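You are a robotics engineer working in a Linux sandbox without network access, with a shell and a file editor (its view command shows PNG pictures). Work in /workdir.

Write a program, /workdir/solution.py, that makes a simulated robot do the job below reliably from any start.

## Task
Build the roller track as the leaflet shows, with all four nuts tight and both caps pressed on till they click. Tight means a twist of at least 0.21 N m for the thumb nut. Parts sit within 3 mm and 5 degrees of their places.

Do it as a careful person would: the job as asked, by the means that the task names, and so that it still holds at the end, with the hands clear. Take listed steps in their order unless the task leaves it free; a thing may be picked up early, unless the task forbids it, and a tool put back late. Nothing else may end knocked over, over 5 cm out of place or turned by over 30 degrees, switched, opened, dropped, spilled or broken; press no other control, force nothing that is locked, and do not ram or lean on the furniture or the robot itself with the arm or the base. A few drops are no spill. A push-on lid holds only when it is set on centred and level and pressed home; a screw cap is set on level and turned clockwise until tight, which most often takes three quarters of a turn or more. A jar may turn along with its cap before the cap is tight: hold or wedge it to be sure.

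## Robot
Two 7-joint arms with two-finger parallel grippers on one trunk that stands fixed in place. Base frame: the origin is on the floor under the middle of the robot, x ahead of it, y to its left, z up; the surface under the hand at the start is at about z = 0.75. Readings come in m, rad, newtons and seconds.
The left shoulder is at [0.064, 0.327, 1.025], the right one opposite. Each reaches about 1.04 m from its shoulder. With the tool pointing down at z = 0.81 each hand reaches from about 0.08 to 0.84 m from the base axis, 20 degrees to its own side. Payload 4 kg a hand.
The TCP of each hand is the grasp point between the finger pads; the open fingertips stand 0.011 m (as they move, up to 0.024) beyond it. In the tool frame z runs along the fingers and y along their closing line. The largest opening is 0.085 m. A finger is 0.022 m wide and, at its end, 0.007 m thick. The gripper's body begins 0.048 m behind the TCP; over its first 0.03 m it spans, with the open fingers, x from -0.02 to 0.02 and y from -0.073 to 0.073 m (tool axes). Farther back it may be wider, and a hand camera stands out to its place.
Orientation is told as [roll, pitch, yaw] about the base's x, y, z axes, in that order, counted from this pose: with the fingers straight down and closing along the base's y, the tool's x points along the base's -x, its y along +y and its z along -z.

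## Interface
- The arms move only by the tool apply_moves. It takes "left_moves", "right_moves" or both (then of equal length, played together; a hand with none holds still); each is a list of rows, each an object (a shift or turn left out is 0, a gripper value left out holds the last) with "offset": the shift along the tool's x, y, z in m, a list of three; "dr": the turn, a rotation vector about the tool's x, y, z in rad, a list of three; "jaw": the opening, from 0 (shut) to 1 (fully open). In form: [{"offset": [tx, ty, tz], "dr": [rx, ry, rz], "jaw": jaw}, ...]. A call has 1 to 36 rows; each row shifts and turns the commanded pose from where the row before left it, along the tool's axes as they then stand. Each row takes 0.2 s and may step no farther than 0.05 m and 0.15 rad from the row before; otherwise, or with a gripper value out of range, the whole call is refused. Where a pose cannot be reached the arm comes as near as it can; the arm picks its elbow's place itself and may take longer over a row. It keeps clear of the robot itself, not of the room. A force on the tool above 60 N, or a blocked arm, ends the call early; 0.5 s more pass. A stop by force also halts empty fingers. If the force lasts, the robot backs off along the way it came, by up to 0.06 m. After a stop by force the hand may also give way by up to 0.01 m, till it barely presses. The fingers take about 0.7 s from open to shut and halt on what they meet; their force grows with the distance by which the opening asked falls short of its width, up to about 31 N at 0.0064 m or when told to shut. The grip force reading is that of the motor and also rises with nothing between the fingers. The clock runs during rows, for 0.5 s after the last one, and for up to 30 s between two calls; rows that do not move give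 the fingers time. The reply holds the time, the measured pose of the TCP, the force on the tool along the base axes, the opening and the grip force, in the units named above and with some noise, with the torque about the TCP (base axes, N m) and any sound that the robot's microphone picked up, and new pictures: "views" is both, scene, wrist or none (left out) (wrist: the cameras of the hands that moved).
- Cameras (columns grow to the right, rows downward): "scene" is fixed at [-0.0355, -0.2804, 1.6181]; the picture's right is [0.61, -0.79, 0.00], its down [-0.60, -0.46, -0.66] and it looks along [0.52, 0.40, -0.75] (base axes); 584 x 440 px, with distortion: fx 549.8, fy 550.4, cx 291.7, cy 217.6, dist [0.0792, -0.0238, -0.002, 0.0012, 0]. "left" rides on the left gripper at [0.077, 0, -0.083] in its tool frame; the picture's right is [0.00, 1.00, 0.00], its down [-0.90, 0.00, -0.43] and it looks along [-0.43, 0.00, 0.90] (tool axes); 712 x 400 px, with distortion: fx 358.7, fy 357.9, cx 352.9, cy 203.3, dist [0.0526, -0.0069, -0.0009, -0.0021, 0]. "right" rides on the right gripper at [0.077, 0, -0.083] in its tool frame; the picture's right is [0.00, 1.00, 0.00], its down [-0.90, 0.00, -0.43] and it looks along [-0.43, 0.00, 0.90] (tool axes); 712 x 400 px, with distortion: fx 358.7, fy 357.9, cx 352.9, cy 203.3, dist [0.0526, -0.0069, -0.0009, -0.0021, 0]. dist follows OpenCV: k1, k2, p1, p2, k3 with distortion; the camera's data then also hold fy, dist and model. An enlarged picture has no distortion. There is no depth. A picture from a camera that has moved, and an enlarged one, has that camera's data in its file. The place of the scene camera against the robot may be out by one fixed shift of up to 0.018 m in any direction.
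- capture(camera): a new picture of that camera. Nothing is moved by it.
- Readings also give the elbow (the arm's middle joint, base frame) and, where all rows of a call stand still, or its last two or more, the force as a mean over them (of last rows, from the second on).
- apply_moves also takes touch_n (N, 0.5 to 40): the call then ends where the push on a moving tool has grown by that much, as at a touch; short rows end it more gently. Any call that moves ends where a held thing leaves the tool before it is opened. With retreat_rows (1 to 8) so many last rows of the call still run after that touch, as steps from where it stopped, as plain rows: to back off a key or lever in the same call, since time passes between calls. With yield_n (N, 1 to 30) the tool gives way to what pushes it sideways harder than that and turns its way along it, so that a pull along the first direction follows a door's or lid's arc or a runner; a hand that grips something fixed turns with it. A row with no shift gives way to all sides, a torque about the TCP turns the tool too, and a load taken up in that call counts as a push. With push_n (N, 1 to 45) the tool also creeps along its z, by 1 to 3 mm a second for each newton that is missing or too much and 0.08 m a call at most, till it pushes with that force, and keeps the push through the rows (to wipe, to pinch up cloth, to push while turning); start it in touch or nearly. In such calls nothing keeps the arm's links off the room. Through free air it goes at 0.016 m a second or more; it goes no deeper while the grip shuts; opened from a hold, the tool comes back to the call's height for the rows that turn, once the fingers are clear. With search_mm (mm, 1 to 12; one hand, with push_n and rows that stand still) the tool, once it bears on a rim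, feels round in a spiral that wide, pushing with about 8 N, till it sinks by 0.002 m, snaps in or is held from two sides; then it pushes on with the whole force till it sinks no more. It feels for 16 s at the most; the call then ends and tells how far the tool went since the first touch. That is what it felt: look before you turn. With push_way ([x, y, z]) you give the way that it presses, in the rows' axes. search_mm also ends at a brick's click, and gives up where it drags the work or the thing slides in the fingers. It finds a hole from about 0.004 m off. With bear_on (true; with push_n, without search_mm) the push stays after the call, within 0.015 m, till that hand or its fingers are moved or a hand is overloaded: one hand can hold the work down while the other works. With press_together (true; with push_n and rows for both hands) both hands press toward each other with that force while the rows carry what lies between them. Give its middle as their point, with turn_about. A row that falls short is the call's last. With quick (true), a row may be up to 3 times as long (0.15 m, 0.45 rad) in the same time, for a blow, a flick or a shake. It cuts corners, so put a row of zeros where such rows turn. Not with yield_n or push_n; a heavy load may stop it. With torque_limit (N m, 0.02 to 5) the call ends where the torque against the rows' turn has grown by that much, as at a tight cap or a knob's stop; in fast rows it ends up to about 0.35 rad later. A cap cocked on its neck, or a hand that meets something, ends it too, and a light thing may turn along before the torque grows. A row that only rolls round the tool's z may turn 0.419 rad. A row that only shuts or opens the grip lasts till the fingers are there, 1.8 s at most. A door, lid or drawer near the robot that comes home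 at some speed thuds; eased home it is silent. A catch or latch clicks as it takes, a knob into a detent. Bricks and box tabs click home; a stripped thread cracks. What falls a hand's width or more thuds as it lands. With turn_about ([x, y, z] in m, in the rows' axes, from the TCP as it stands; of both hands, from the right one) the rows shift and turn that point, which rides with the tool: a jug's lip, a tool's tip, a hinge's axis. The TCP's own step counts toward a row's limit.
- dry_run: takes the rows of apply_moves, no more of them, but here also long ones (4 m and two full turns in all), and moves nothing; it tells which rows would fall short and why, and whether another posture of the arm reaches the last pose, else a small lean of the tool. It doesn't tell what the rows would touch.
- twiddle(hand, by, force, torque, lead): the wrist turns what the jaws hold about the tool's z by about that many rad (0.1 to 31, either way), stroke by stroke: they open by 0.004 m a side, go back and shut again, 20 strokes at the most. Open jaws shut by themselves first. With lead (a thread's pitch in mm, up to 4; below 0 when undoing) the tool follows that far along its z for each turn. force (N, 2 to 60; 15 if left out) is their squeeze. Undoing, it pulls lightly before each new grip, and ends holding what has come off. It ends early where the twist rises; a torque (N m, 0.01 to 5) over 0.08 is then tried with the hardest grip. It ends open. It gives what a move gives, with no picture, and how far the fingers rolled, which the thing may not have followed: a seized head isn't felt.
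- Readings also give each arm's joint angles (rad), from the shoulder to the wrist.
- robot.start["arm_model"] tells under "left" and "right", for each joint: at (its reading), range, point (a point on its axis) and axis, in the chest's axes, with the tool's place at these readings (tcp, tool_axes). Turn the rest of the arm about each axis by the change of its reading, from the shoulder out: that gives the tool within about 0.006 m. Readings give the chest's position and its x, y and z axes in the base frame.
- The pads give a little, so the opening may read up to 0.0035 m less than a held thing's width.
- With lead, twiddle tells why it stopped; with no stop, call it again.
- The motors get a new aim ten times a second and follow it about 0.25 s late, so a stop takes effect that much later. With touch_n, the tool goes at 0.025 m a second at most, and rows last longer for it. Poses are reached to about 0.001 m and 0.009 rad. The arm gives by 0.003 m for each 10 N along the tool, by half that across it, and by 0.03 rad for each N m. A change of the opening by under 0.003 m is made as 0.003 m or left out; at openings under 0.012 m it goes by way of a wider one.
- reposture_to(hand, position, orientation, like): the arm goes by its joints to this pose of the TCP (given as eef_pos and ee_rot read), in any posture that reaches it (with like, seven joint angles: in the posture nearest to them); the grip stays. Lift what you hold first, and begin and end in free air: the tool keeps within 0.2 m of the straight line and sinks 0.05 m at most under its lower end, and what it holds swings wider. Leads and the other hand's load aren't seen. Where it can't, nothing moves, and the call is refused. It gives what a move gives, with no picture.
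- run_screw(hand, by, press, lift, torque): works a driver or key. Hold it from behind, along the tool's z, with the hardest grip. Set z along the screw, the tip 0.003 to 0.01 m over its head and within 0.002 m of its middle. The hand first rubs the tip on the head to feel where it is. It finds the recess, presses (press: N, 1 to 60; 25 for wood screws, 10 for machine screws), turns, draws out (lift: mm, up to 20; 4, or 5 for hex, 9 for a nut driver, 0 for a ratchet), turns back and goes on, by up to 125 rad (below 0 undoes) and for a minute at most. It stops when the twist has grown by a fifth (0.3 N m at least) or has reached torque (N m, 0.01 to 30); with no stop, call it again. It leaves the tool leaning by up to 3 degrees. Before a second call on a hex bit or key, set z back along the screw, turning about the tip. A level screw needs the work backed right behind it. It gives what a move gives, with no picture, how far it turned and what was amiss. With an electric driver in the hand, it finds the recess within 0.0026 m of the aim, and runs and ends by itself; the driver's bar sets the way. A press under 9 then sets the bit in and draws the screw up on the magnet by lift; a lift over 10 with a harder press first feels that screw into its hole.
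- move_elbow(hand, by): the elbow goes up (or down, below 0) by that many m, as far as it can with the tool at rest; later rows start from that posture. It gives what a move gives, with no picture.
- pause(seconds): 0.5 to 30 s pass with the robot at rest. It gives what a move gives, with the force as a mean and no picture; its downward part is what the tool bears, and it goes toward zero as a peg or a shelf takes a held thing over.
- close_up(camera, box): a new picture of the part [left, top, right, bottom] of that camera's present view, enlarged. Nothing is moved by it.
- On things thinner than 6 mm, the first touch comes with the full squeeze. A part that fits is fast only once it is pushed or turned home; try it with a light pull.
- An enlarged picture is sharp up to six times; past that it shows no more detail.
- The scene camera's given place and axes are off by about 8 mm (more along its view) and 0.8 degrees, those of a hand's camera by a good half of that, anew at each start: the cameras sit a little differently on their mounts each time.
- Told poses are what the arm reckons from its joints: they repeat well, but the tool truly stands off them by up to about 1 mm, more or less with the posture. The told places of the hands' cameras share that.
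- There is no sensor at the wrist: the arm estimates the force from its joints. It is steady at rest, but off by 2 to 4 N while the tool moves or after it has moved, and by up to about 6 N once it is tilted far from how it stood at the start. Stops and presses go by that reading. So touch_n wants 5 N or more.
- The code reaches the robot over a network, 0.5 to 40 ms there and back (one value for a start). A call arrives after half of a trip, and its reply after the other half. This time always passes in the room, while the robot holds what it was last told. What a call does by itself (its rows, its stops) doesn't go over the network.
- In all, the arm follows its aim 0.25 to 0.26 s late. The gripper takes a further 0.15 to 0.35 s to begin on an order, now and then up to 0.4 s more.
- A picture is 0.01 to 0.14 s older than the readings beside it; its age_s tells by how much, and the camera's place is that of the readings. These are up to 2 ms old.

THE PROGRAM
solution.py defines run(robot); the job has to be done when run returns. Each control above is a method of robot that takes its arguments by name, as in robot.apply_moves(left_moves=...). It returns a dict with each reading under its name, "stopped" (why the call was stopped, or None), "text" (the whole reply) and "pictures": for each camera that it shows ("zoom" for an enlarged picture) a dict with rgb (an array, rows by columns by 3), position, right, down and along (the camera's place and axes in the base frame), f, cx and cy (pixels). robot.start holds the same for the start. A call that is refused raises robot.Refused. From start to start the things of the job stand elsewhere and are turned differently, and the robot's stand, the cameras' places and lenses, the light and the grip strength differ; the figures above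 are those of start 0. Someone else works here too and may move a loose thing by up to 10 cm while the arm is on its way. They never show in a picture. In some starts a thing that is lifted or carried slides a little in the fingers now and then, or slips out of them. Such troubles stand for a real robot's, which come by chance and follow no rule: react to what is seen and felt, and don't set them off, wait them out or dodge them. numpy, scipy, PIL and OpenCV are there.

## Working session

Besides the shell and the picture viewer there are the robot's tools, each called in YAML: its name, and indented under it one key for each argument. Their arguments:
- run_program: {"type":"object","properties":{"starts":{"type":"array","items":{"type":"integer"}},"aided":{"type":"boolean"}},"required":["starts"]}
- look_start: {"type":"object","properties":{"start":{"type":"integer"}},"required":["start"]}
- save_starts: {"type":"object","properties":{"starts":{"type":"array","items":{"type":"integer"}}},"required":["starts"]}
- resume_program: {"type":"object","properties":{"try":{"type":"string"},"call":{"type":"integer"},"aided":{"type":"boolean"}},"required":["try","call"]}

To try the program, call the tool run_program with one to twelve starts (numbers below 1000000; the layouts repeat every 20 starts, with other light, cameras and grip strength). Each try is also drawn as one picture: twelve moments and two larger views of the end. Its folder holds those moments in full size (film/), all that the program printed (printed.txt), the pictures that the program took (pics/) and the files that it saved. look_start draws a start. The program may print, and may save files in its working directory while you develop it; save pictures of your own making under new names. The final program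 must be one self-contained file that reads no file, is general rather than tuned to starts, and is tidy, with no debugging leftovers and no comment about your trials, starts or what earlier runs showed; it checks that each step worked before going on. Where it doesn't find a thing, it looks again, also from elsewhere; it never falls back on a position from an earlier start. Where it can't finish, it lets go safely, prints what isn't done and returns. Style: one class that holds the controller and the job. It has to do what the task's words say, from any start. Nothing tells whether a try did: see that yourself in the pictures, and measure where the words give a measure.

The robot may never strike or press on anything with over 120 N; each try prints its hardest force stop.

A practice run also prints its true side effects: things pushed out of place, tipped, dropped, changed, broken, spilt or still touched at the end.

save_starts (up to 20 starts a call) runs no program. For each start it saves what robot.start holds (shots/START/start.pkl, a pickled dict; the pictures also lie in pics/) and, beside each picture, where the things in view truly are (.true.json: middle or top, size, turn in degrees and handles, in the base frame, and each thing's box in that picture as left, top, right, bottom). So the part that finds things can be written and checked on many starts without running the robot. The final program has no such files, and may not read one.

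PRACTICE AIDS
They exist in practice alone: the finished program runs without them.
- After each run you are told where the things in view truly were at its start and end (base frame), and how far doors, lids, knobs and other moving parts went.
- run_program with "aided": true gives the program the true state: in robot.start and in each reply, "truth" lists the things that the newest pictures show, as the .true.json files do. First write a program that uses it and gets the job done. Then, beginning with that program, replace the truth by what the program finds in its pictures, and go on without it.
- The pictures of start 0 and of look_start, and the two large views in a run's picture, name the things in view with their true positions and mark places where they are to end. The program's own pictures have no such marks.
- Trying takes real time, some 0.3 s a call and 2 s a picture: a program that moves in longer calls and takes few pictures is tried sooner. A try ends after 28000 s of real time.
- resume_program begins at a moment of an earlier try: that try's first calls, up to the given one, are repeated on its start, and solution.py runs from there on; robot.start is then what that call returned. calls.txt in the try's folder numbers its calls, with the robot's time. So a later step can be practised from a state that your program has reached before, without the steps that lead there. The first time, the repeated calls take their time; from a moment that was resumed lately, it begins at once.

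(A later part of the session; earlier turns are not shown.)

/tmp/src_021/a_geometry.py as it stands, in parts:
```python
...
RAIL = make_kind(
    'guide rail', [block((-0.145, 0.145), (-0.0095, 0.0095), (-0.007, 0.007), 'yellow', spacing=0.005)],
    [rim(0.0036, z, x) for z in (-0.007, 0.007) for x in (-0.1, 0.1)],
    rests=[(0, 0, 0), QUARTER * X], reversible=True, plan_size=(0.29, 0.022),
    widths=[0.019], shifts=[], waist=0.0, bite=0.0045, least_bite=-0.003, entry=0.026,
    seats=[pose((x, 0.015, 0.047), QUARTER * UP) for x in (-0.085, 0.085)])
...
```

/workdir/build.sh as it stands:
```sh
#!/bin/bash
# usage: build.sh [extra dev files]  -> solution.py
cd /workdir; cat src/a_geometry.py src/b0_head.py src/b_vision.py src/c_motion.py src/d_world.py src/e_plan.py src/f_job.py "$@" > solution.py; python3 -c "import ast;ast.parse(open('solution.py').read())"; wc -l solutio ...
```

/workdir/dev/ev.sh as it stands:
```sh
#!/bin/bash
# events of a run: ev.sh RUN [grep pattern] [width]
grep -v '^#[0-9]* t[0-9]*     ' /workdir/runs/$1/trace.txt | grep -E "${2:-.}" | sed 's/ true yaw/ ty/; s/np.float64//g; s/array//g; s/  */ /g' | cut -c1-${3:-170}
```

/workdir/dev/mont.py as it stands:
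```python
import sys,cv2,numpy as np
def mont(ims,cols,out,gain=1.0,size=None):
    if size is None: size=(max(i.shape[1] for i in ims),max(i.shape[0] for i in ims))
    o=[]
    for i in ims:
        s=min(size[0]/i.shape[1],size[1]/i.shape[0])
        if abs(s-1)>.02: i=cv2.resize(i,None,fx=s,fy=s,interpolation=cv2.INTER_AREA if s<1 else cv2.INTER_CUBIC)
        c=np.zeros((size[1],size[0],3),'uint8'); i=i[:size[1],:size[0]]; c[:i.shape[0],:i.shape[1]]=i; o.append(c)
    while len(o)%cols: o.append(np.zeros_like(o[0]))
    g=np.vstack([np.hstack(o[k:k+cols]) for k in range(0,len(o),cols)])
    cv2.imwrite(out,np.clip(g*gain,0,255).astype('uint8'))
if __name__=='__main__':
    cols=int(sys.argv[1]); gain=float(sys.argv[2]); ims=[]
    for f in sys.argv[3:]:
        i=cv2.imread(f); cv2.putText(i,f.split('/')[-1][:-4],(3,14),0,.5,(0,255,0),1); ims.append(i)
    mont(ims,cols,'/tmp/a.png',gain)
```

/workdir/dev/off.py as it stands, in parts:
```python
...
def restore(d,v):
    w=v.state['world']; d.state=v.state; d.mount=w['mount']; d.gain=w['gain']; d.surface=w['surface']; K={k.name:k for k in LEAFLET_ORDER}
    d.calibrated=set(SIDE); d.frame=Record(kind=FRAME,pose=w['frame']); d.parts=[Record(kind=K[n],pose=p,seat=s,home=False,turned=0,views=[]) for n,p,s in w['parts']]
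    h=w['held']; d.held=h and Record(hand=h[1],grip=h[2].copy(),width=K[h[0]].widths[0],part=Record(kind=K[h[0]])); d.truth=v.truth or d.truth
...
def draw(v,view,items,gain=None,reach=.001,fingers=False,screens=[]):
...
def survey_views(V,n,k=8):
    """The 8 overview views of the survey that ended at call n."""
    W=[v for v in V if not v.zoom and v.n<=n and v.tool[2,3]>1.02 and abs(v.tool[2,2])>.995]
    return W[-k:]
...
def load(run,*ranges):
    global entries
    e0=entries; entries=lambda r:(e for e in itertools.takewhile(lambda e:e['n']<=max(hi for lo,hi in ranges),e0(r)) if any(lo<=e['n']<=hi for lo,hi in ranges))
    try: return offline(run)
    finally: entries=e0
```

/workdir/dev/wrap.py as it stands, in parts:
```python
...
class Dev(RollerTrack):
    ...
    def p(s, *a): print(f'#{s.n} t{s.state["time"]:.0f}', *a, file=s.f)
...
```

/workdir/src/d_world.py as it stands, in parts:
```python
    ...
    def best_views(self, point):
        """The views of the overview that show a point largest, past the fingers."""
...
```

View /tmp/a.png

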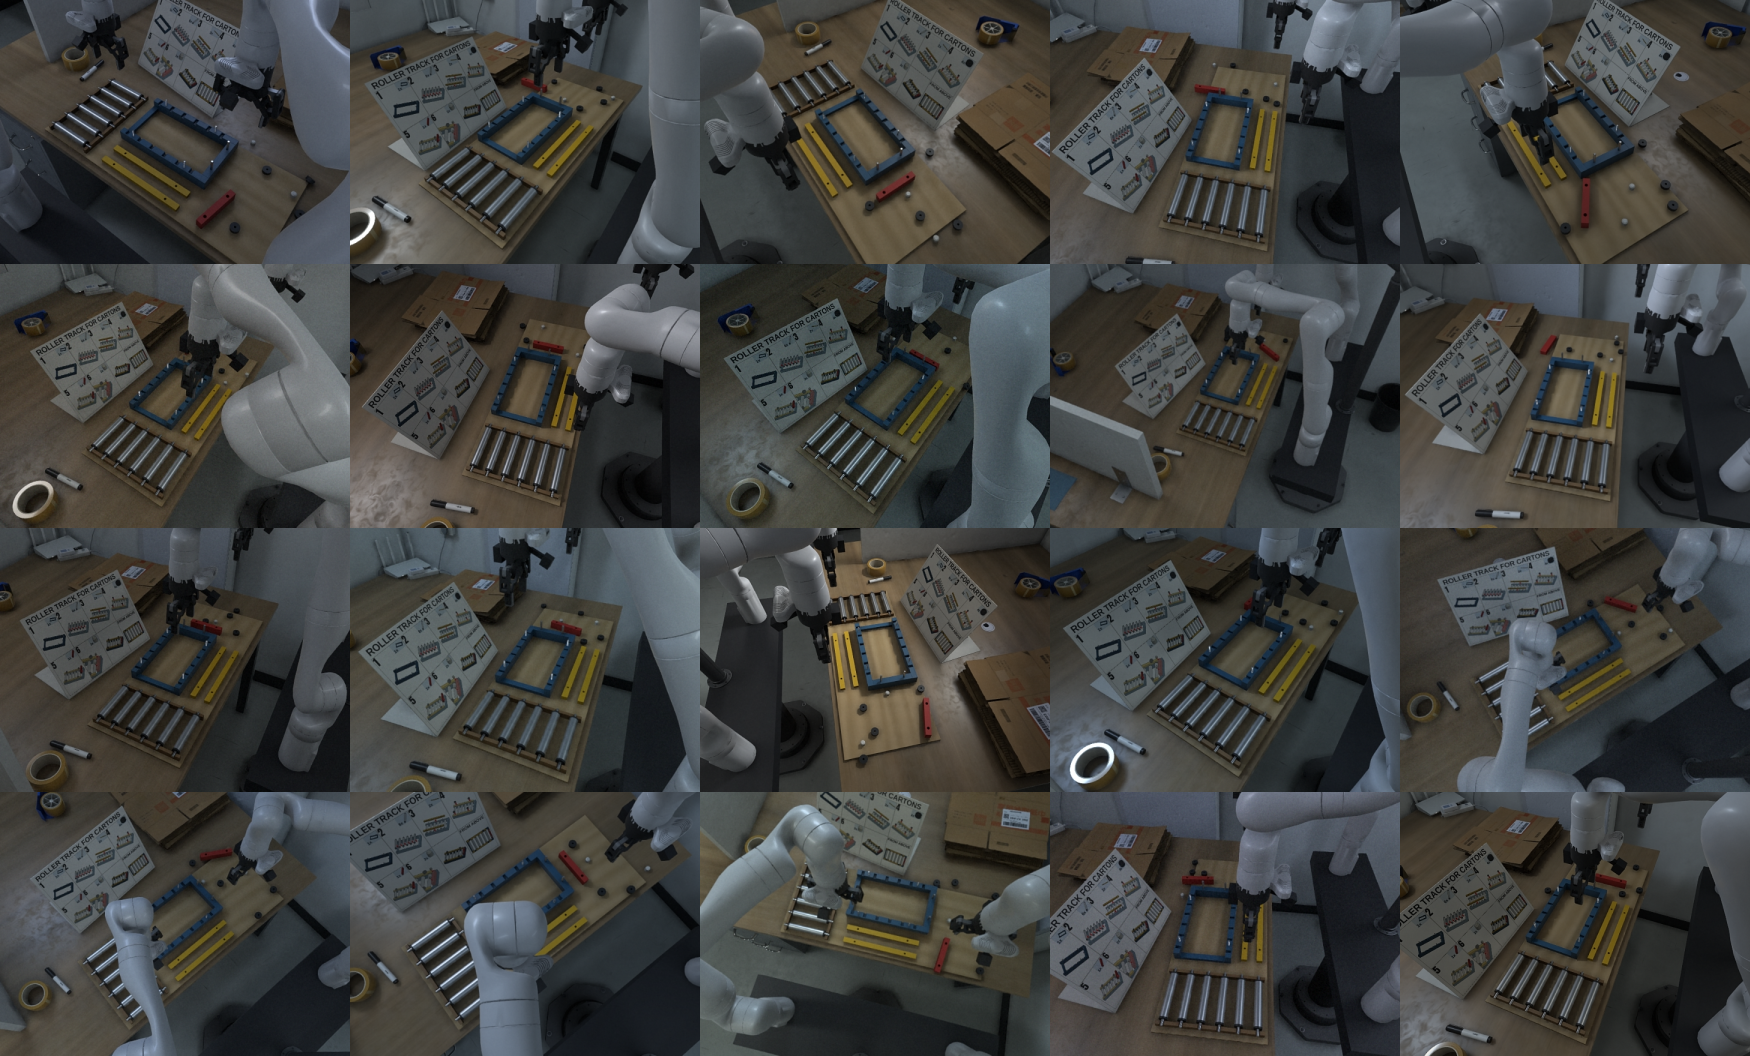

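```bash
cd /workdir; awk 'length>120' src/*.py; ./build.sh dev/wrap.py; cp -r src /tmp/src_022
```

```text
1418 solution.py
```

run_program:
  starts: [100,101,102,103,104,105,106,107,130,131,138,129]

```text
start 100: the program ran to its end; ended at 1364 s after 420 calls; force stops 0; side effects: none; picture: runs/022_start100/film.png
truly, at the start (base frame, m): track frame middle [0.51, 0.125, 0.797], turned -90.0 degrees; steel roller middle [0.32, 0.425, 0.774], turned 0.0 degrees; steel roller middle [0.374, 0.425, 0.774], turned 0.0 degrees; steel roller middle [0.428, 0.425, 0.774], turned 0.0 degrees; steel roller middle [0.482, 0.425, 0.774], turned 0.0 degrees; steel roller middle [0.536, 0.425, 0.774], turned 0.0 degrees; steel roller middle [0.59, 0.425, 0.774], turned 0.0 degrees; guide rail middle [0.37, 0.13, 0.765], turned -90.0 degrees; guide rail middle [0.318, 0.13, 0.765], turned -90.0 degrees; end stop middle [0.378, -0.102, 0.773], turned -101.0 degrees; thumb nut middle [0.363, -0.17, 0.766], turned 109.0 degrees; thumb nut middle [0.626, -0.27, 0.762], turned -45.0 degrees; peg cap middle [0.657, -0.069, 0.758], turned 140.0 degrees; thumb nut middle [0.579, -0.155, 0.766], turned 29.0 degrees; thumb nut middle [0.506, -0.291, 0.758], turned 33.0 degrees; peg cap middle [0.551, -0.252, 0.766], turned 159.0 degrees
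truly, at the end (base frame, m): track frame middle [0.51, 0.124, 0.797], turned -90.0 degrees; steel roller middle [0.509, 0.264, 0.792], turned -90.0 degrees; steel roller middle [0.509, 0.214, 0.792], turned -90.0 degrees; steel roller middle [0.509, 0.164, 0.792], turned -90.0 degrees; steel roller middle [0.511, 0.065, 0.792], turned -90.0 degrees; steel roller middle [0.51, 0.015, 0.792], turned -90.0 degrees; steel roller middle [0.51, 0.115, 0.792], turned -91.0 degrees; guide rail middle [0.425, 0.14, 0.805], turned -90.0 degrees; guide rail middle [0.594, 0.139, 0.805], turned -90.0 degrees; end stop middle [0.509, -0.028, 0.813], turned -90.0 degrees; thumb nut middle [0.425, 0.24, 0.82], turned 111.0 degrees; thumb nut middle [0.595, 0.039, 0.82], turned -55.0 degrees; peg cap middle [0.465, -0.028, 0.836], turned 32.0 degrees; thumb nut middle [0.425, 0.04, 0.82], turned -85.0 degrees; thumb nut middle [0.595, 0.239, 0.82], turned 81.0 degrees; peg cap middle [0.555, -0.029, 0.836], turned 166.0 degrees
sim 1363.7 real 2642 calls 420

start 101: the program ran to its end; ended at 1473 s after 461 calls; force stops 0; side effects: none; picture: runs/022_start101/film.png
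truly, at the start (base frame, m): track frame middle [0.56, 0.075, 0.797], turned -90.0 degrees; steel roller middle [0.37, 0.375, 0.774], turned 0.0 degrees; steel roller middle [0.424, 0.375, 0.774], turned 0.0 degrees; steel roller middle [0.478, 0.375, 0.774], turned 0.0 degrees; steel roller middle [0.532, 0.375, 0.774], turned 0.0 degrees; steel roller middle [0.586, 0.375, 0.774], turned 0.0 degrees; steel roller middle [0.64, 0.375, 0.774], turned 0.0 degrees; guide rail middle [0.42, 0.08, 0.765], turned -90.0 degrees; guide rail middle [0.368, 0.08, 0.765], turned -90.0 degrees; end stop middle [0.709, -0.176, 0.77], turned -93.0 degrees; thumb nut middle [0.457, -0.142, 0.766], turned 144.0 degrees; thumb nut middle [0.652, -0.26, 0.766], turned 10.0 degrees; peg cap middle [0.538, -0.161, 0.766], turned 3.0 degrees; thumb nut middle [0.399, -0.242, 0.766], turned 150.0 degrees; thumb nut middle [0.463, -0.342, 0.758], turned 98.0 degrees; peg cap middle [0.381, -0.296, 0.766], turned -102.0 degrees
truly, at the end (base frame, m): track frame middle [0.56, 0.075, 0.797], turned -90.0 degrees; steel roller middle [0.56, 0.215, 0.792], turned -90.0 degrees; steel roller middle [0.559, 0.166, 0.792], turned -90.0 degrees; steel roller middle [0.56, 0.115, 0.792], turned -90.0 degrees; steel roller middle [0.559, 0.016, 0.792], turned -90.0 degrees; steel roller middle [0.56, -0.034, 0.792], turned -90.0 degrees; steel roller middle [0.56, 0.065, 0.792], turned -90.0 degrees; guide rail middle [0.475, 0.09, 0.805], turned -90.0 degrees; guide rail middle [0.645, 0.09, 0.805], turned -90.0 degrees; end stop middle [0.561, -0.078, 0.813], turned -90.0 degrees; thumb nut middle [0.475, -0.01, 0.82], turned -173.0 degrees; thumb nut middle [0.475, 0.19, 0.82], turned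 -87.0 degrees; peg cap middle [0.515, -0.078, 0.836], turned 53.0 degrees; thumb nut middle [0.645, -0.01, 0.82], turned -104.0 degrees; thumb nut middle [0.645, 0.19, 0.82], turned 118.0 degrees; peg cap middle [0.605, -0.078, 0.836], turned -137.0 degrees
At 1352 s: the cap is not where it was.
sim 1473.1 real 2986 calls 461

start 102: the program ran to its end; ended at 1567 s after 540 calls; force stops 0; side effects: none; picture: runs/022_start102/film.png
truly, at the start (base frame, m): track frame middle [0.71, -0.025, 0.797], turned -90.0 degrees; steel roller middle [0.52, 0.275, 0.774], turned 0.0 degrees; steel roller middle [0.574, 0.275, 0.774], turned 0.0 degrees; steel roller middle [0.628, 0.275, 0.774], turned 0.0 degrees; steel roller middle [0.682, 0.275, 0.774], turned 0.0 degrees; steel roller middle [0.736, 0.275, 0.774], turned 0.0 degrees; steel roller middle [0.79, 0.275, 0.774], turned 0.0 degrees; guide rail middle [0.57, -0.02, 0.765], turned -90.0 degrees; guide rail middle [0.518, -0.02, 0.765], turned -90.0 degrees; end stop middle [0.685, -0.248, 0.773], turned -90.0 degrees; thumb nut middle [0.585, -0.252, 0.766], turned 115.0 degrees; thumb nut middle [0.69, -0.36, 0.766], turned -49.0 degrees; peg cap middle [0.702, -0.288, 0.766], turned -146.0 degrees; thumb nut middle [0.858, -0.209, 0.758], turned -102.0 degrees; thumb nut middle [0.765, -0.439, 0.758], turned -4.0 degrees; peg cap middle [0.688, -0.432, 0.758], turned 7.0 degrees
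truly, at the end (base frame, m): track frame middle [0.614, -0.021, 0.797], turned -89.0 degrees; steel roller middle [0.614, 0.118, 0.792], turned -89.0 degrees; steel roller middle [0.615, 0.069, 0.792], turned -89.0 degrees; steel roller middle [0.616, -0.032, 0.792], turned -89.0 degrees; steel roller middle [0.617, -0.131, 0.792], turned -89.0 degrees; steel roller middle [0.617, -0.081, 0.792], turned -89.0 degrees; steel roller middle [0.614, 0.019, 0.792], turned -89.0 degrees; guide rail middle [0.528, -0.007, 0.805], turned -89.0 degrees; guide rail middle [0.698, -0.005, 0.805], turned -89.0 degrees; end stop middle [0.617, -0.175, 0.813], turned -89.0 degrees; thumb nut middle [0.53, -0.108, 0.82], turned 78.0 degrees; thumb nut middle [0.7, -0.105, 0.82], turned -63.0 degrees; peg cap middle [0.571, -0.175, 0.836], turned -124.0 degrees; thumb nut middle [0.527, 0.092, 0.82], turned -86.0 degrees; thumb nut middle [0.697, 0.095, 0.82], turned -65.0 degrees; peg cap middle [0.661, -0.174, 0.836], turned 20.0 degrees
At 599 s: the right hand did not get where it was going (stopped in row 8 (right hand): the held thing left the tool; the commanded pose is now the measured one).
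sim 1566.5 real 2857 calls 540

start 103: the program ran to its end; ended at 1726 s after 522 calls; force stops 0; side effects: none; picture: runs/022_start103/film.png
truly, at the start (base frame, m): track frame middle [0.66, 0.075, 0.797], turned -90.0 degrees; steel roller middle [0.47, 0.375, 0.774], turned 0.0 degrees; steel roller middle [0.524, 0.375, 0.774], turned 0.0 degrees; steel roller middle [0.578, 0.375, 0.774], turned 0.0 degrees; steel roller middle [0.632, 0.375, 0.774], turned 0.0 degrees; steel roller middle [0.686, 0.375, 0.774], turned 0.0 degrees; steel roller middle [0.74, 0.375, 0.774], turned 0.0 degrees; guide rail middle [0.52, 0.08, 0.765], turned -90.0 degrees; guide rail middle [0.468, 0.08, 0.765], turned -90.0 degrees; end stop middle [0.762, -0.13, 0.773], turned 90.0 degrees; thumb nut middle [0.512, -0.131, 0.766], turned -175.0 degrees; thumb nut middle [0.699, -0.341, 0.758], turned 95.0 degrees; peg cap middle [0.481, -0.236, 0.766], turned 161.0 degrees; thumb nut middle [0.607, -0.159, 0.766], turned 169.0 degrees; thumb nut middle [0.465, -0.111, 0.766], turned -138.0 degrees; peg cap middle [0.79, -0.328, 0.758], turned -158.0 degrees
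truly, at the end (base frame, m): track frame middle [0.573, 0.076, 0.797], turned -88.0 degrees; steel roller middle [0.571, 0.215, 0.792], turned -88.0 degrees; steel roller middle [0.572, 0.165, 0.792], turned -88.0 degrees; steel roller middle [0.574, 0.116, 0.792], turned -88.0 degrees; steel roller middle [0.577, 0.016, 0.792], turned -88.0 degrees; steel roller middle [0.578, -0.034, 0.792], turned -88.0 degrees; steel roller middle [0.575, 0.066, 0.792], turned -88.0 degrees; guide rail middle [0.487, 0.087, 0.805], turned -88.0 degrees; guide rail middle [0.658, 0.093, 0.805], turned -88.0 degrees; end stop middle [0.577, -0.078, 0.813], turned 91.0 degrees; thumb nut middle [0.491, -0.012, 0.82], turned -128.0 degrees; thumb nut middle [0.655, 0.193, 0.82], turned 109.0 degrees; peg cap middle [0.533, -0.079, 0.836], turned -146.0 degrees; thumb nut middle [0.485, 0.188, 0.82], turned 177.0 degrees; thumb nut middle [0.661, -0.007, 0.82], turned 13.0 degrees; peg cap middle [0.623, -0.076, 0.836], turned -158.0 degrees
truly, parts that move: flat sock carton first long base flap turns from 90 (shut) to 0 (open) degrees: 0 at the start, 0 to 0 on the way, 0 at the end; flat cup carton first short base flap turns from 90 (shut) to 0 (open) degrees: 0.1 at the start, 0.1 to 0.1 on the way, 0.1 at the end
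sim 1726.0 real 3304 calls 522

start 104: the program ran to its end; ended at 977 s after 557 calls; force stops 0; side effects: none; picture: runs/022_start104/film.png
truly, at the start (base frame, m): track frame middle [0.71, -0.075, 0.797], turned -90.0 degrees; steel roller middle [0.52, 0.225, 0.774], turned 0.0 degrees; steel roller middle [0.574, 0.225, 0.774], turned 0.0 degrees; steel roller middle [0.628, 0.225, 0.774], turned 0.0 degrees; steel roller middle [0.682, 0.225, 0.774], turned 0.0 degrees; steel roller middle [0.736, 0.225, 0.774], turned 0.0 degrees; steel roller middle [0.79, 0.225, 0.774], turned 0.0 degrees; guide rail middle [0.57, -0.07, 0.765], turned -90.0 degrees; guide rail middle [0.518, -0.07, 0.765], turned -90.0 degrees; end stop middle [0.582, -0.316, 0.773], turned -34.0 degrees; thumb nut middle [0.859, -0.222, 0.758], turned 149.0 degrees; thumb nut middle [0.784, -0.442, 0.766], turned -83.0 degrees; peg cap middle [0.726, -0.338, 0.766], turned -23.0 degrees; thumb nut middle [0.812, -0.382, 0.766], turned -177.0 degrees; thumb nut middle [0.498, -0.352, 0.766], turned 52.0 degrees; peg cap middle [0.643, -0.414, 0.766], turned 28.0 degrees
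truly, at the end (base frame, m): track frame middle [0.71, -0.075, 0.797], turned -90.0 degrees; steel roller middle [0.708, 0.065, 0.792], turned 90.0 degrees; steel roller middle [0.708, 0.014, 0.792], turned -90.0 degrees; steel roller middle [0.709, -0.035, 0.792], turned -90.0 degrees; steel roller middle [0.711, -0.136, 0.792], turned -90.0 degrees; steel roller middle [0.709, -0.185, 0.792], turned -90.0 degrees; steel roller middle [0.712, -0.085, 0.792], turned -90.0 degrees; guide rail middle [0.536, -0.069, 0.765], turned -90.0 degrees; guide rail middle [0.516, -0.07, 0.765], turned -90.0 degrees; end stop middle [0.582, -0.316, 0.773], turned -34.0 degrees; thumb nut middle [0.859, -0.222, 0.758], turned 149.0 degrees; peg cap middle [0.643, -0.414, 0.766], turned 28.0 degrees
At 283 s: the left hand did not get where it was going (stopped in row 4 (left hand): the held thing left the tool; the commanded pose is now the measured one).
At 355 s: the guide rail is not where it was.
At 418 s: the guide rail is not where it was.
At 478 s: the guide rail is not where it was.
At 543 s: the guide rail is not where it was.
At 603 s: the guide rail is not where it was.
At 667 s: the guide rail is not where it was.
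At 729 s: the guide rail is not where it was.
At 784 s: the guide rail is not where it was.
At 841 s: the guide rail is not where it was.
At 909 s: the guide rail is not where it was.
At 967 s: the guide rail is not where it was.
Not done: 2 of 2 guide rails.
Not done: 4 of 4 thumb nuts.
Not done: 1 of 1 end stops.
Not done: 2 of 2 caps.
sim 977.4 real 1308 calls 557

start 105: the program ran to its end; ended at 1602 s after 535 calls; force stops 0; side effects: none; picture: runs/022_start105/film.png
truly, at the start (base frame, m): track frame middle [0.668, 0.078, 0.797], turned -90.0 degrees; steel roller middle [0.479, 0.379, 0.774], turned 0.0 degrees; steel roller middle [0.533, 0.379, 0.774], turned 0.0 degrees; steel roller middle [0.587, 0.378, 0.774], turned 0.0 degrees; steel roller middle [0.641, 0.378, 0.774], turned 0.0 degrees; steel roller middle [0.695, 0.378, 0.774], turned 0.0 degrees; steel roller middle [0.749, 0.378, 0.774], turned 0.0 degrees; guide rail middle [0.528, 0.084, 0.765], turned -90.0 degrees; guide rail middle [0.476, 0.084, 0.765], turned -90.0 degrees; end stop middle [0.793, -0.232, 0.771], turned -145.0 degrees; thumb nut middle [0.705, -0.126, 0.766], turned 81.0 degrees; thumb nut middle [0.566, -0.312, 0.766], turned 12.0 degrees; peg cap middle [0.509, -0.09, 0.766], turned 51.0 degrees; thumb nut middle [0.556, -0.151, 0.766], turned 119.0 degrees; thumb nut middle [0.751, -0.338, 0.758], turned -25.0 degrees; peg cap middle [0.453, -0.191, 0.766], turned 79.0 degrees
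truly, at the end (base frame, m): track frame middle [0.575, 0.079, 0.797], turned -88.0 degrees; steel roller middle [0.573, 0.219, 0.792], turned -89.0 degrees; steel roller middle [0.575, 0.169, 0.792], turned -88.0 degrees; steel roller middle [0.576, 0.119, 0.792], turned -88.0 degrees; steel roller middle [0.579, 0.019, 0.792], turned -88.0 degrees; steel roller middle [0.58, -0.03, 0.792], turned -88.0 degrees; steel roller middle [0.577, 0.069, 0.792], turned -88.0 degrees; guide rail middle [0.489, 0.091, 0.805], turned -89.0 degrees; guide rail middle [0.659, 0.097, 0.805], turned -88.0 degrees; end stop middle [0.579, -0.073, 0.813], turned 91.0 degrees; thumb nut middle [0.487, 0.192, 0.82], turned -11.0 degrees; thumb nut middle [0.663, -0.004, 0.82], turned 22.0 degrees; thumb nut middle [0.493, -0.008, 0.82], turned 164.0 degrees; thumb nut middle [0.657, 0.196, 0.82], turned 0.0 degrees; peg cap middle [0.624, -0.073, 0.836], turned 94.0 degrees
sim 1602.0 real 2998 calls 535

start 106: the program ran to its end; ended at 1735 s after 604 calls; force stops 0; side effects: none; picture: runs/022_start106/film.png
truly, at the start (base frame, m): track frame middle [0.71, -0.025, 0.797], turned -90.0 degrees; steel roller middle [0.52, 0.275, 0.774], turned 0.0 degrees; steel roller middle [0.574, 0.275, 0.774], turned 0.0 degrees; steel roller middle [0.628, 0.275, 0.774], turned 0.0 degrees; steel roller middle [0.682, 0.275, 0.774], turned 0.0 degrees; steel roller middle [0.736, 0.275, 0.774], turned 0.0 degrees; steel roller middle [0.79, 0.275, 0.774], turned 0.0 degrees; guide rail middle [0.57, -0.02, 0.765], turned -90.0 degrees; guide rail middle [0.518, -0.02, 0.765], turned -90.0 degrees; end stop middle [0.685, -0.248, 0.773], turned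 -90.0 degrees; thumb nut middle [0.791, -0.264, 0.766], turned 6.0 degrees; thumb nut middle [0.508, -0.413, 0.766], turned -62.0 degrees; peg cap middle [0.551, -0.246, 0.766], turned -91.0 degrees; thumb nut middle [0.522, -0.302, 0.766], turned -166.0 degrees; thumb nut middle [0.839, -0.359, 0.758], turned 11.0 degrees; peg cap middle [0.741, -0.374, 0.766], turned 52.0 degrees
truly, at the end (base frame, m): track frame middle [0.615, -0.021, 0.797], turned -88.0 degrees; steel roller middle [0.611, 0.119, 0.792], turned -88.0 degrees; steel roller middle [0.613, 0.069, 0.792], turned -88.0 degrees; steel roller middle [0.615, 0.02, 0.792], turned -88.0 degrees; steel roller middle [0.619, -0.08, 0.792], turned -88.0 degrees; steel roller middle [0.621, -0.13, 0.792], turned -88.0 degrees; steel roller middle [0.616, -0.031, 0.792], turned 92.0 degrees; guide rail middle [0.529, -0.01, 0.805], turned -88.0 degrees; guide rail middle [0.7, -0.002, 0.805], turned -88.0 degrees; end stop middle [0.621, -0.174, 0.813], turned -88.0 degrees; thumb nut middle [0.526, 0.091, 0.82], turned -10.0 degrees; thumb nut middle [0.695, 0.098, 0.82], turned 6.0 degrees; peg cap middle [0.576, -0.175, 0.836], turned -111.0 degrees; thumb nut middle [0.534, -0.109, 0.82], turned 96.0 degrees; thumb nut middle [0.703, -0.102, 0.82], turned 8.0 degrees; peg cap middle [0.666, -0.172, 0.836], turned 117.0 degrees
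truly, parts that move: flat cup carton first short base flap turns from 90 (shut) to 0 (open) degrees: 0.1 at the start, 0.1 to 0.1 on the way, 0.1 at the end; flat cup carton second long base flap turns from 90 (shut) to 0 (open) degrees: 0 at the start, 0 to 0 on the way, 0 at the end
At 367 s: the left hand did not get where it was going (stopped in row 5 (left hand): the held thing left the tool; the commanded pose is now the measured one).
At 1559 s: the right hand did not get where it was going (stopped in row 5 (right hand): the held thing left the tool; the commanded pose is now the measured one).
sim 1735.3 real 3137 calls 604

start 107: the program ran to its end; ended at 1405 s after 428 calls; force stops 0; side effects: none; picture: runs/022_start107/film.png
truly, at the start (base frame, m): track frame middle [0.51, 0.025, 0.797], turned -90.0 degrees; steel roller middle [0.32, 0.325, 0.774], turned 0.0 degrees; steel roller middle [0.374, 0.325, 0.774], turned 0.0 degrees; steel roller middle [0.428, 0.325, 0.774], turned 0.0 degrees; steel roller middle [0.482, 0.325, 0.774], turned 0.0 degrees; steel roller middle [0.536, 0.325, 0.774], turned 0.0 degrees; steel roller middle [0.59, 0.325, 0.774], turned 0.0 degrees; guide rail middle [0.37, 0.03, 0.765], turned -90.0 degrees; guide rail middle [0.318, 0.03, 0.765], turned -90.0 degrees; end stop middle [0.481, -0.167, 0.773], turned 88.0 degrees; thumb nut middle [0.429, -0.28, 0.766], turned -117.0 degrees; thumb nut middle [0.282, -0.158, 0.761], turned 122.0 degrees; peg cap middle [0.657, -0.207, 0.758], turned -79.0 degrees; thumb nut middle [0.656, -0.139, 0.758], turned 10.0 degrees; thumb nut middle [0.314, -0.359, 0.766], turned -75.0 degrees; peg cap middle [0.441, -0.366, 0.766], turned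 123.0 degrees
truly, at the end (base frame, m): track frame middle [0.51, 0.025, 0.797], turned -90.0 degrees; steel roller middle [0.512, 0.165, 0.792], turned -90.0 degrees; steel roller middle [0.509, 0.115, 0.792], turned -90.0 degrees; steel roller middle [0.509, 0.065, 0.792], turned -90.0 degrees; steel roller middle [0.509, -0.035, 0.792], turned -90.0 degrees; steel roller middle [0.509, -0.085, 0.792], turned -90.0 degrees; steel roller middle [0.511, 0.014, 0.792], turned -90.0 degrees; guide rail middle [0.425, 0.041, 0.805], turned -90.0 degrees; guide rail middle [0.595, 0.04, 0.805], turned -90.0 degrees; end stop middle [0.509, -0.129, 0.813], turned 90.0 degrees; thumb nut middle [0.595, -0.06, 0.82], turned -168.0 degrees; thumb nut middle [0.425, 0.14, 0.82], turned -67.0 degrees; peg cap middle [0.465, -0.128, 0.836], turned -168.0 degrees; thumb nut middle [0.425, -0.06, 0.82], turned -30.0 degrees; peg cap middle [0.555, -0.128, 0.836], turned -175.0 degrees; marker pen middle [0.605, 0.525, 0.759], turned 7.0 degrees
sim 1405.4 real 2772 calls 428

start 130: the program ran to its end; ended at 1413 s after 450 calls; force stops 0; side effects: none; picture: runs/022_start130/film.png
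truly, at the start (base frame, m): track frame middle [0.56, 0.125, 0.797], turned -90.0 degrees; steel roller middle [0.37, 0.425, 0.774], turned 0.0 degrees; steel roller middle [0.424, 0.425, 0.774], turned 0.0 degrees; steel roller middle [0.478, 0.425, 0.774], turned 0.0 degrees; steel roller middle [0.532, 0.425, 0.774], turned 0.0 degrees; steel roller middle [0.586, 0.425, 0.774], turned 0.0 degrees; steel roller middle [0.64, 0.425, 0.774], turned 0.0 degrees; guide rail middle [0.42, 0.13, 0.765], turned -90.0 degrees; guide rail middle [0.368, 0.13, 0.765], turned -90.0 degrees; end stop middle [0.535, -0.098, 0.773], turned -90.0 degrees; thumb nut middle [0.411, -0.125, 0.766], turned 9.0 degrees; thumb nut middle [0.478, -0.228, 0.766], turned 28.0 degrees; peg cap middle [0.517, -0.16, 0.766], turned 104.0 degrees; thumb nut middle [0.556, -0.141, 0.766], turned -73.0 degrees; thumb nut middle [0.469, -0.289, 0.758], turned 45.0 degrees; peg cap middle [0.655, -0.208, 0.766], turned -101.0 degrees
truly, at the end (base frame, m): track frame middle [0.56, 0.125, 0.797], turned -90.0 degrees; steel roller middle [0.559, 0.264, 0.792], turned -90.0 degrees; steel roller middle [0.56, 0.214, 0.792], turned -90.0 degrees; steel roller middle [0.559, 0.164, 0.792], turned -90.0 degrees; steel roller middle [0.56, 0.065, 0.792], turned -90.0 degrees; steel roller middle [0.56, 0.015, 0.792], turned -90.0 degrees; steel roller middle [0.559, 0.115, 0.792], turned -90.0 degrees; guide rail middle [0.475, 0.139, 0.805], turned -90.0 degrees; guide rail middle [0.645, 0.139, 0.805], turned -90.0 degrees; end stop middle [0.56, -0.028, 0.813], turned -90.0 degrees; thumb nut middle [0.475, 0.24, 0.82], turned 22.0 degrees; thumb nut middle [0.645, 0.04, 0.82], turned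 10.0 degrees; peg cap middle [0.515, -0.028, 0.836], turned -5.0 degrees; thumb nut middle [0.475, 0.04, 0.82], turned -21.0 degrees; thumb nut middle [0.645, 0.24, 0.82], turned 34.0 degrees; peg cap middle [0.605, -0.028, 0.836], turned -98.0 degrees
truly, parts that move: flat sock carton first long base flap turns from 90 (shut) to 0 (open) degrees: 0 at the start, 0 to 0 on the way, 0 at the end
At 1246 s: the cap is not where it was.
sim 1412.6 real 3007 calls 450

start 131: the program ran to its end; ended at 1378 s after 421 calls; force stops 0; side effects: none; picture: runs/022_start131/film.png
truly, at the start (base frame, m): track frame middle [0.51, -0.075, 0.797], turned -90.0 degrees; steel roller middle [0.32, 0.225, 0.774], turned 0.0 degrees; steel roller middle [0.374, 0.225, 0.774], turned 0.0 degrees; steel roller middle [0.428, 0.225, 0.774], turned 0.0 degrees; steel roller middle [0.482, 0.225, 0.774], turned 0.0 degrees; steel roller middle [0.536, 0.225, 0.774], turned 0.0 degrees; steel roller middle [0.59, 0.225, 0.774], turned 0.0 degrees; guide rail middle [0.37, -0.07, 0.765], turned -90.0 degrees; guide rail middle [0.318, -0.07, 0.765], turned -90.0 degrees; end stop middle [0.471, -0.313, 0.773], turned -99.0 degrees; thumb nut middle [0.321, -0.304, 0.766], turned 45.0 degrees; thumb nut middle [0.441, -0.469, 0.766], turned 101.0 degrees; peg cap middle [0.509, -0.373, 0.766], turned -142.0 degrees; thumb nut middle [0.379, -0.25, 0.766], turned -46.0 degrees; thumb nut middle [0.63, -0.486, 0.758], turned -145.0 degrees; peg cap middle [0.358, -0.417, 0.766], turned 149.0 degrees
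truly, at the end (base frame, m): track frame middle [0.51, -0.075, 0.797], turned -90.0 degrees; steel roller middle [0.51, 0.065, 0.792], turned -90.0 degrees; steel roller middle [0.509, 0.014, 0.792], turned -90.0 degrees; steel roller middle [0.51, -0.036, 0.792], turned -90.0 degrees; steel roller middle [0.51, -0.135, 0.792], turned -91.0 degrees; steel roller middle [0.511, -0.186, 0.792], turned -90.0 degrees; steel roller middle [0.51, -0.085, 0.792], turned -90.0 degrees; guide rail middle [0.426, -0.061, 0.805], turned -90.0 degrees; guide rail middle [0.596, -0.06, 0.805], turned -90.0 degrees; end stop middle [0.51, -0.229, 0.813], turned -90.0 degrees; thumb nut middle [0.426, 0.04, 0.82], turned 54.0 degrees; thumb nut middle [0.595, -0.16, 0.82], turned 65.0 degrees; peg cap middle [0.465, -0.228, 0.836], turned -115.0 degrees; thumb nut middle [0.425, -0.16, 0.82], turned 17.0 degrees; thumb nut middle [0.596, 0.04, 0.82], turned -70.0 degrees; peg cap middle [0.555, -0.228, 0.836], turned -135.0 degrees
sim 1378.3 real 2877 calls 421

start 138: the program ran to its end; ended at 1572 s after 499 calls; force stops 0; side effects: none; picture: runs/022_start138/film.png
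truly, at the start (base frame, m): track frame middle [0.61, 0.075, 0.797], turned -90.0 degrees; steel roller middle [0.42, 0.375, 0.774], turned 0.0 degrees; steel roller middle [0.474, 0.375, 0.774], turned 0.0 degrees; steel roller middle [0.528, 0.375, 0.774], turned 0.0 degrees; steel roller middle [0.582, 0.375, 0.774], turned 0.0 degrees; steel roller middle [0.636, 0.375, 0.774], turned 0.0 degrees; steel roller middle [0.69, 0.375, 0.774], turned 0.0 degrees; guide rail middle [0.47, 0.08, 0.765], turned -90.0 degrees; guide rail middle [0.418, 0.08, 0.765], turned -90.0 degrees; end stop middle [0.692, -0.152, 0.773], turned -85.0 degrees; thumb nut middle [0.673, -0.205, 0.766], turned -5.0 degrees; thumb nut middle [0.43, -0.292, 0.766], turned 160.0 degrees; peg cap middle [0.745, -0.069, 0.758], turned 144.0 degrees; thumb nut middle [0.729, -0.217, 0.759], turned 26.0 degrees; thumb nut middle [0.729, -0.286, 0.759], turned -10.0 degrees; peg cap middle [0.412, -0.338, 0.758], turned -97.0 degrees
truly, at the end (base frame, m): track frame middle [0.577, 0.079, 0.797], turned -88.0 degrees; steel roller middle [0.571, 0.219, 0.792], turned -88.0 degrees; steel roller middle [0.574, 0.168, 0.792], turned -88.0 degrees; steel roller middle [0.575, 0.119, 0.792], turned -88.0 degrees; steel roller middle [0.581, 0.019, 0.792], turned -88.0 degrees; steel roller middle [0.583, -0.031, 0.792], turned -88.0 degrees; steel roller middle [0.578, 0.068, 0.792], turned -88.0 degrees; guide rail middle [0.491, 0.091, 0.805], turned -88.0 degrees; guide rail middle [0.661, 0.098, 0.805], turned -88.0 degrees; end stop middle [0.583, -0.075, 0.813], turned -88.0 degrees; thumb nut middle [0.495, -0.009, 0.82], turned -124.0 degrees; thumb nut middle [0.658, 0.197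, 0.82], turned 180.0 degrees; peg cap middle [0.538, -0.076, 0.836], turned 132.0 degrees; thumb nut middle [0.488, 0.19, 0.82], turned 51.0 degrees; thumb nut middle [0.665, -0.003, 0.82], turned 19.0 degrees; peg cap middle [0.628, -0.072, 0.836], turned -128.0 degrees
truly, parts that move: flat cup carton second long base flap turns from 90 (shut) to 0 (open) degrees: 0 at the start, 0 to 0 on the way, 0 at the end; flat cup carton first short base flap turns from 90 (shut) to 0 (open) degrees: 0.1 at the start, 0.1 to 0.1 on the way, 0.1 at the end; flat sock carton first long base flap turns from 90 (shut) to 0 (open) degrees: 0 at the start, 0 to 0 on the way, 0 at the end; flat sock carton first short base flap turns from 90 (shut) to 0 (open) degrees: 0 at the start, 0 to 0 on the way, 0 at the end
At 1445 s: the fingers did not close on the cap as they should.
sim 1572.3 real 2944 calls 499

start 129: the program ran to its end; ended at 1793 s after 589 calls; force stops 0; side effects: none; picture: runs/022_start129/film.png
truly, at the start (base frame, m): track frame middle [0.664, 0.079, 0.797], turned -90.0 degrees; steel roller middle [0.475, 0.38, 0.774], turned 0.0 degrees; steel roller middle [0.529, 0.38, 0.774], turned 0.0 degrees; steel roller middle [0.583, 0.379, 0.774], turned 0.0 degrees; steel roller middle [0.637, 0.379, 0.774], turned 0.0 degrees; steel roller middle [0.691, 0.379, 0.774], turned 0.0 degrees; steel roller middle [0.745, 0.379, 0.774], turned 0.0 degrees; guide rail middle [0.524, 0.085, 0.765], turned -90.0 degrees; guide rail middle [0.472, 0.085, 0.765], turned -90.0 degrees; end stop middle [0.809, -0.215, 0.76], turned 170.0 degrees; thumb nut middle [0.548, -0.172, 0.766], turned -54.0 degrees; thumb nut middle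 [0.476, -0.278, 0.766], turned -139.0 degrees; peg cap middle [0.492, -0.149, 0.766], turned 29.0 degrees; thumb nut middle [0.699, -0.186, 0.766], turned 85.0 degrees; thumb nut middle [0.453, -0.215, 0.766], turned -44.0 degrees; peg cap middle [0.48, -0.341, 0.758], turned 67.0 degrees
truly, at the end (base frame, m): track frame middle [0.567, 0.082, 0.797], turned -88.0 degrees; steel roller middle [0.565, 0.221, 0.792], turned -88.0 degrees; steel roller middle [0.566, 0.172, 0.792], turned -89.0 degrees; steel roller middle [0.566, 0.122, 0.792], turned -88.0 degrees; steel roller middle [0.571, 0.022, 0.792], turned -88.0 degrees; steel roller middle [0.572, -0.028, 0.792], turned -88.0 degrees; steel roller middle [0.568, 0.072, 0.792], turned -88.0 degrees; guide rail middle [0.481, 0.095, 0.805], turned -88.0 degrees; guide rail middle [0.651, 0.098, 0.805], turned -88.0 degrees; end stop middle [0.572, -0.071, 0.813], turned -88.0 degrees; thumb nut middle [0.484, -0.005, 0.82], turned -8.0 degrees; thumb nut middle [0.654, -0.001, 0.82], turned -124.0 degrees; peg cap middle [0.526, -0.072, 0.836], turned -57.0 degrees; thumb nut middle [0.479, 0.194, 0.82], turned -8.0 degrees; thumb nut middle [0.649, 0.199, 0.82], turned 72.0 degrees; peg cap middle [0.616, -0.07, 0.836], turned 5.0 degrees
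truly, parts that move: flat cup carton first short base flap turns from 90 (shut) to 0 (open) degrees: 0.1 at the start, 0.1 to 0.1 on the way, 0.1 at the end; flat cup carton second long base flap turns from 90 (shut) to 0 (open) degrees: 0 at the start, 0 to 0 on the way, 0 at the end
At 368 s: the left hand did not get where it was going (stopped in row 5 (left hand): the held thing left the tool; the commanded pose is now the measured one).
sim 1793.4 real 3035 calls 589
```

```bash
cd /workdir; dev/ev.sh 022_start104 . 200 | awk -F'[# ]' '$2>175' | head -40; cat > /tmp/r1.py <<'E'
exec(open('/workdir/dev/off.py').read())
d,V=load('022_start104',(185,260))
Z=[v for v in V if v.zoom]; ims=[]
for v in Z[:2]:
    restore(d,v); ims.append(draw(d,v,[(RAIL,p.pose) for p in d.parts if p.kind is RAIL]))
W=survey_views(V,Z[0].n,12); restore(d,Z[0]); d.overview=W
vs=d.best_views(np.array([.53,-.07,.765]))
ims+=[draw(d,v,[(RAIL,p.pose) for p in d.parts if p.kind is RAIL]) for v in vs]
print([v.n for v in Z])
mont(ims,2,'/tmp/a.png')
E
python3 /tmp/r1.py
```

```text
#178 t283 TROUBLE the left hand did not get where it was going (stopped in row 4 (left hand): the held thing left the tool; the commanded pose is now the measured one)
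#208 t322 review True sup 0.78 [-0.9 0.5 0.7] roller [ 0.7085 -0.1846 0.7924] z[1. 0.01 0. ] x[ 0.004 -0. ] 
#208 t322 review True sup 0.80 [ 0.3 -0.1 1.1] roller [ 0.7096 -0.1352 0.7928] z[1. 0. 0.] x[0.004 0. ] 
#208 t322 review True sup 0.81 [1. 1.2 1.6] roller [ 0.7104 -0.084 0.7933] z[ 1. 0.01 -0. ] x[-0.001 -0. ] 
#208 t322 review True sup 0.72 [-0.7 0.6 0.6] roller [ 0.7087 -0.0345 0.7923] z[1. 0. 0.] x[0.005 0. ] 
#208 t322 review True sup 0.79 [-1.4 -0.4 0.7] roller [0.708 0.0145 0.7924] z[ 1. -0. 0.] x[0.004 0. ] 
#208 t322 review True sup 0.84 [-1.4 0.7 0.5] roller [0.708 0.0655 0.7922] z[1. 0. 0.] x[ 0.003 -0. ] 
#208 t322 survey frame [ 0.7094 -0.0751 0.7577] z[0. 0. 1.] x[ 1. -0.] [('rolle', []), ('guide', [0.87]), ('thumb', [0.79, 0.75, 0.7, 0.46]), ('end s', [0.91]), ('cap', [0.76, 0.74])]
#208 t322 plan guide rail {} 0.1s ('left', 0.29, 'pick', ([90., -0., -0.]), 'place', ([90., 0., -0.]), 'grip', ([ 0. , 0. , 19.4]), 0.011)
#208 t322 plan guide rail {} 0.1s ('left', 0.29, 'pick', ([90., -0., -0.]), 'place', ([90., 0., -0.]), 'grip', ([ 0. , 0. , 19.4]), 0.011)
#211 t355 identify sup 0.71 [0.86 0.86 0.26 0.12] guide rail [ 0.5357 -0.0686 0.7649] z[ 0. -0. 1.] x[-0.003 1. ] 
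#211 t355 TROUBLE the guide rail is not where it was
#242 t396 review True sup 0.75 [-1.1 0.1 1.2] roller [ 0.7083 -0.1851 0.7929] z[1. 0. 0.] x[0.003 0. ] 
#242 t396 review True sup 0.87 [ 0.2 -0.3 1. ] roller [ 0.7097 -0.1354 0.7927] z[1. 0. 0.] x[ 0.003 -0. ] 
#242 t396 review True sup 0.84 [1.7 0.2 0.6] roller [ 0.7111 -0.085 0.7923] z[1. 0.01 0. ] x[0.002 0. ] 
#242 t396 review True sup 0.75 [-0.5 0.6 0.6] roller [ 0.7089 -0.0345 0.7923] z[1. 0. 0.01] x[ 0.007 -0. ] 
#242 t396 review True sup 0.76 [-1.5 -0.4 1.1] roller [0.7079 0.0144 0.7928] z[1. 0. 0.] x[0.004 0. ] 
#242 t396 review True sup 0.82 [-1.5 0.6 1.1] roller [0.7079 0.0654 0.7928] z[1. 0. 0.] x[0.004 0. ] 
#242 t396 survey frame [ 0.7094 -0.0752 0.7577] z[0. 0. 1.] x[1. 0.] [('rolle', []), ('guide', [0.84]), ('thumb', [0.8, 0.77, 0.76, 0.69]), ('end s', [0.9]), ('cap', [0.77, 0.76])]
#242 t396 plan guide rail {} 0.1s ('left', 0.3, 'pick', ([90., -0., -0.]), 'place', ([90., 0., 0.]), 'grip', ([ 0. , -0. , 19.4]), 0.011)
#242 t396 plan guide rail {} 0.1s ('left', 0.3, 'pick', ([90., -0., -0.]), 'place', ([90., 0., 0.]), 'grip', ([ 0. , -0. , 19.4]), 0.011)
#245 t418 identify sup 0.72 [0.84 0.25 0.87 0.13] guide rail [ 0.5151 -0.0699 0.7658] z[-0. 0. 1.] x[-0.002 1. ] 
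#245 t418 TROUBLE the guide rail is not where it was
#276 t453 review True sup 0.79 [-0.7 -0.2 0.7] roller [ 0.7087 -0.1853 0.7924] z[1. 0. 0.01] x[ 0.008 -0. ] 
#276 t453 review True sup 0.91 [ 0.7 -0.4 0.6] roller [ 0.71 -0.1355 0.7923] z[1. 0. 0.01] x[ 0.007 -0. ] 
#276 t453 review True sup 0.85 [1.7 0.2 0.7] roller [ 0.7111 -0.0849 0.7924] z[1. 0.01 0. ] x[ 0.002 -0. ] 
#276 t453 review True sup 0.77 [-0.4 0.4 0.2] roller [ 0.7089 -0.0347 0.7919] z[1. 0. 0.01] x[0.007 0. ] 
#276 t453 review True sup 0.75 [-1.2 -0.6 0.2] roller [0.708 0.0143 0.7919] z[ 1. -0. 0.01] x[0.009 0. ] 
#276 t453 review True sup 0.83 [-1.5 0.4 0.8] roller [0.7077 0.0653 0.7925] z[1. 0. 0.] x[ 0.005 -0. ] 
#276 t453 survey frame [ 0.7093 -0.0751 0.7577] z[0. 0. 1.] x[1. 0.001] [('rolle', []), ('guide', [0.85]), ('thumb', [0.79, 0.78, 0.76, 0.65]), ('end s', [0.91]), ('cap', [0.76, 0.74])]
#276 t453 plan guide rail {} 0.1s ('left', 0.3, 'pick', ([90., -0., 0.]), 'place', ([90., 0., 0.]), 'grip', ([ 0. , -0. , 19.4]), 0.011)
#276 t453 plan guide rail {} 0.1s ('left', 0.3, 'pick', ([90., -0., 0.]), 'place', ([90., 0., 0.]), 'grip', ([ 0. , -0. , 19.4]), 0.011)
#279 t478 identify sup 0.70 [0.81 0.27 0.84 0.13] guide rail [ 0.5149 -0.0698 0.7653] z[0. 0. 1.] x[-0. 1.] 
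#279 t478 TROUBLE the guide rail is not where it was
#310 t516 review True sup 0.77 [-0.7 -0. -0. ] roller [ 0.7088 -0.1852 0.7917] z[1. 0.01 0.01] x[0.008 0. ] 
#310 t516 review True sup 0.82 [ 0.3 -0.1 0.8] roller [ 0.7097 -0.1352 0.7925] z[1. 0. 0.] x[ 0.001 -0. ] 
#310 t516 review True sup 0.79 [1.2 0.8 1.1] roller [ 0.7106 -0.0843 0.7928] z[ 1. 0.01 -0. ] x[-0.005 -0. ] 
#310 t516 review True sup 0.73 [-0.6 0.8 0.5] roller [ 0.7088 -0.0343 0.7922] z[1. 0.01 0. ] x[0.002 0. ] 
#310 t516 review True sup 0.79 [-1.3 -0.3 0.6] roller [0.7082 0.0146 0.7923] z[1. 0. 0.01] x[0.006 0. ] 
#310 t516 review True sup 0.84 [-1.3 0.8 0.5] roller [0.7081 0.0656 0.7922] z[1. 0. 0.01] x[ 0.005 -0. ] 
[211, 245]
```

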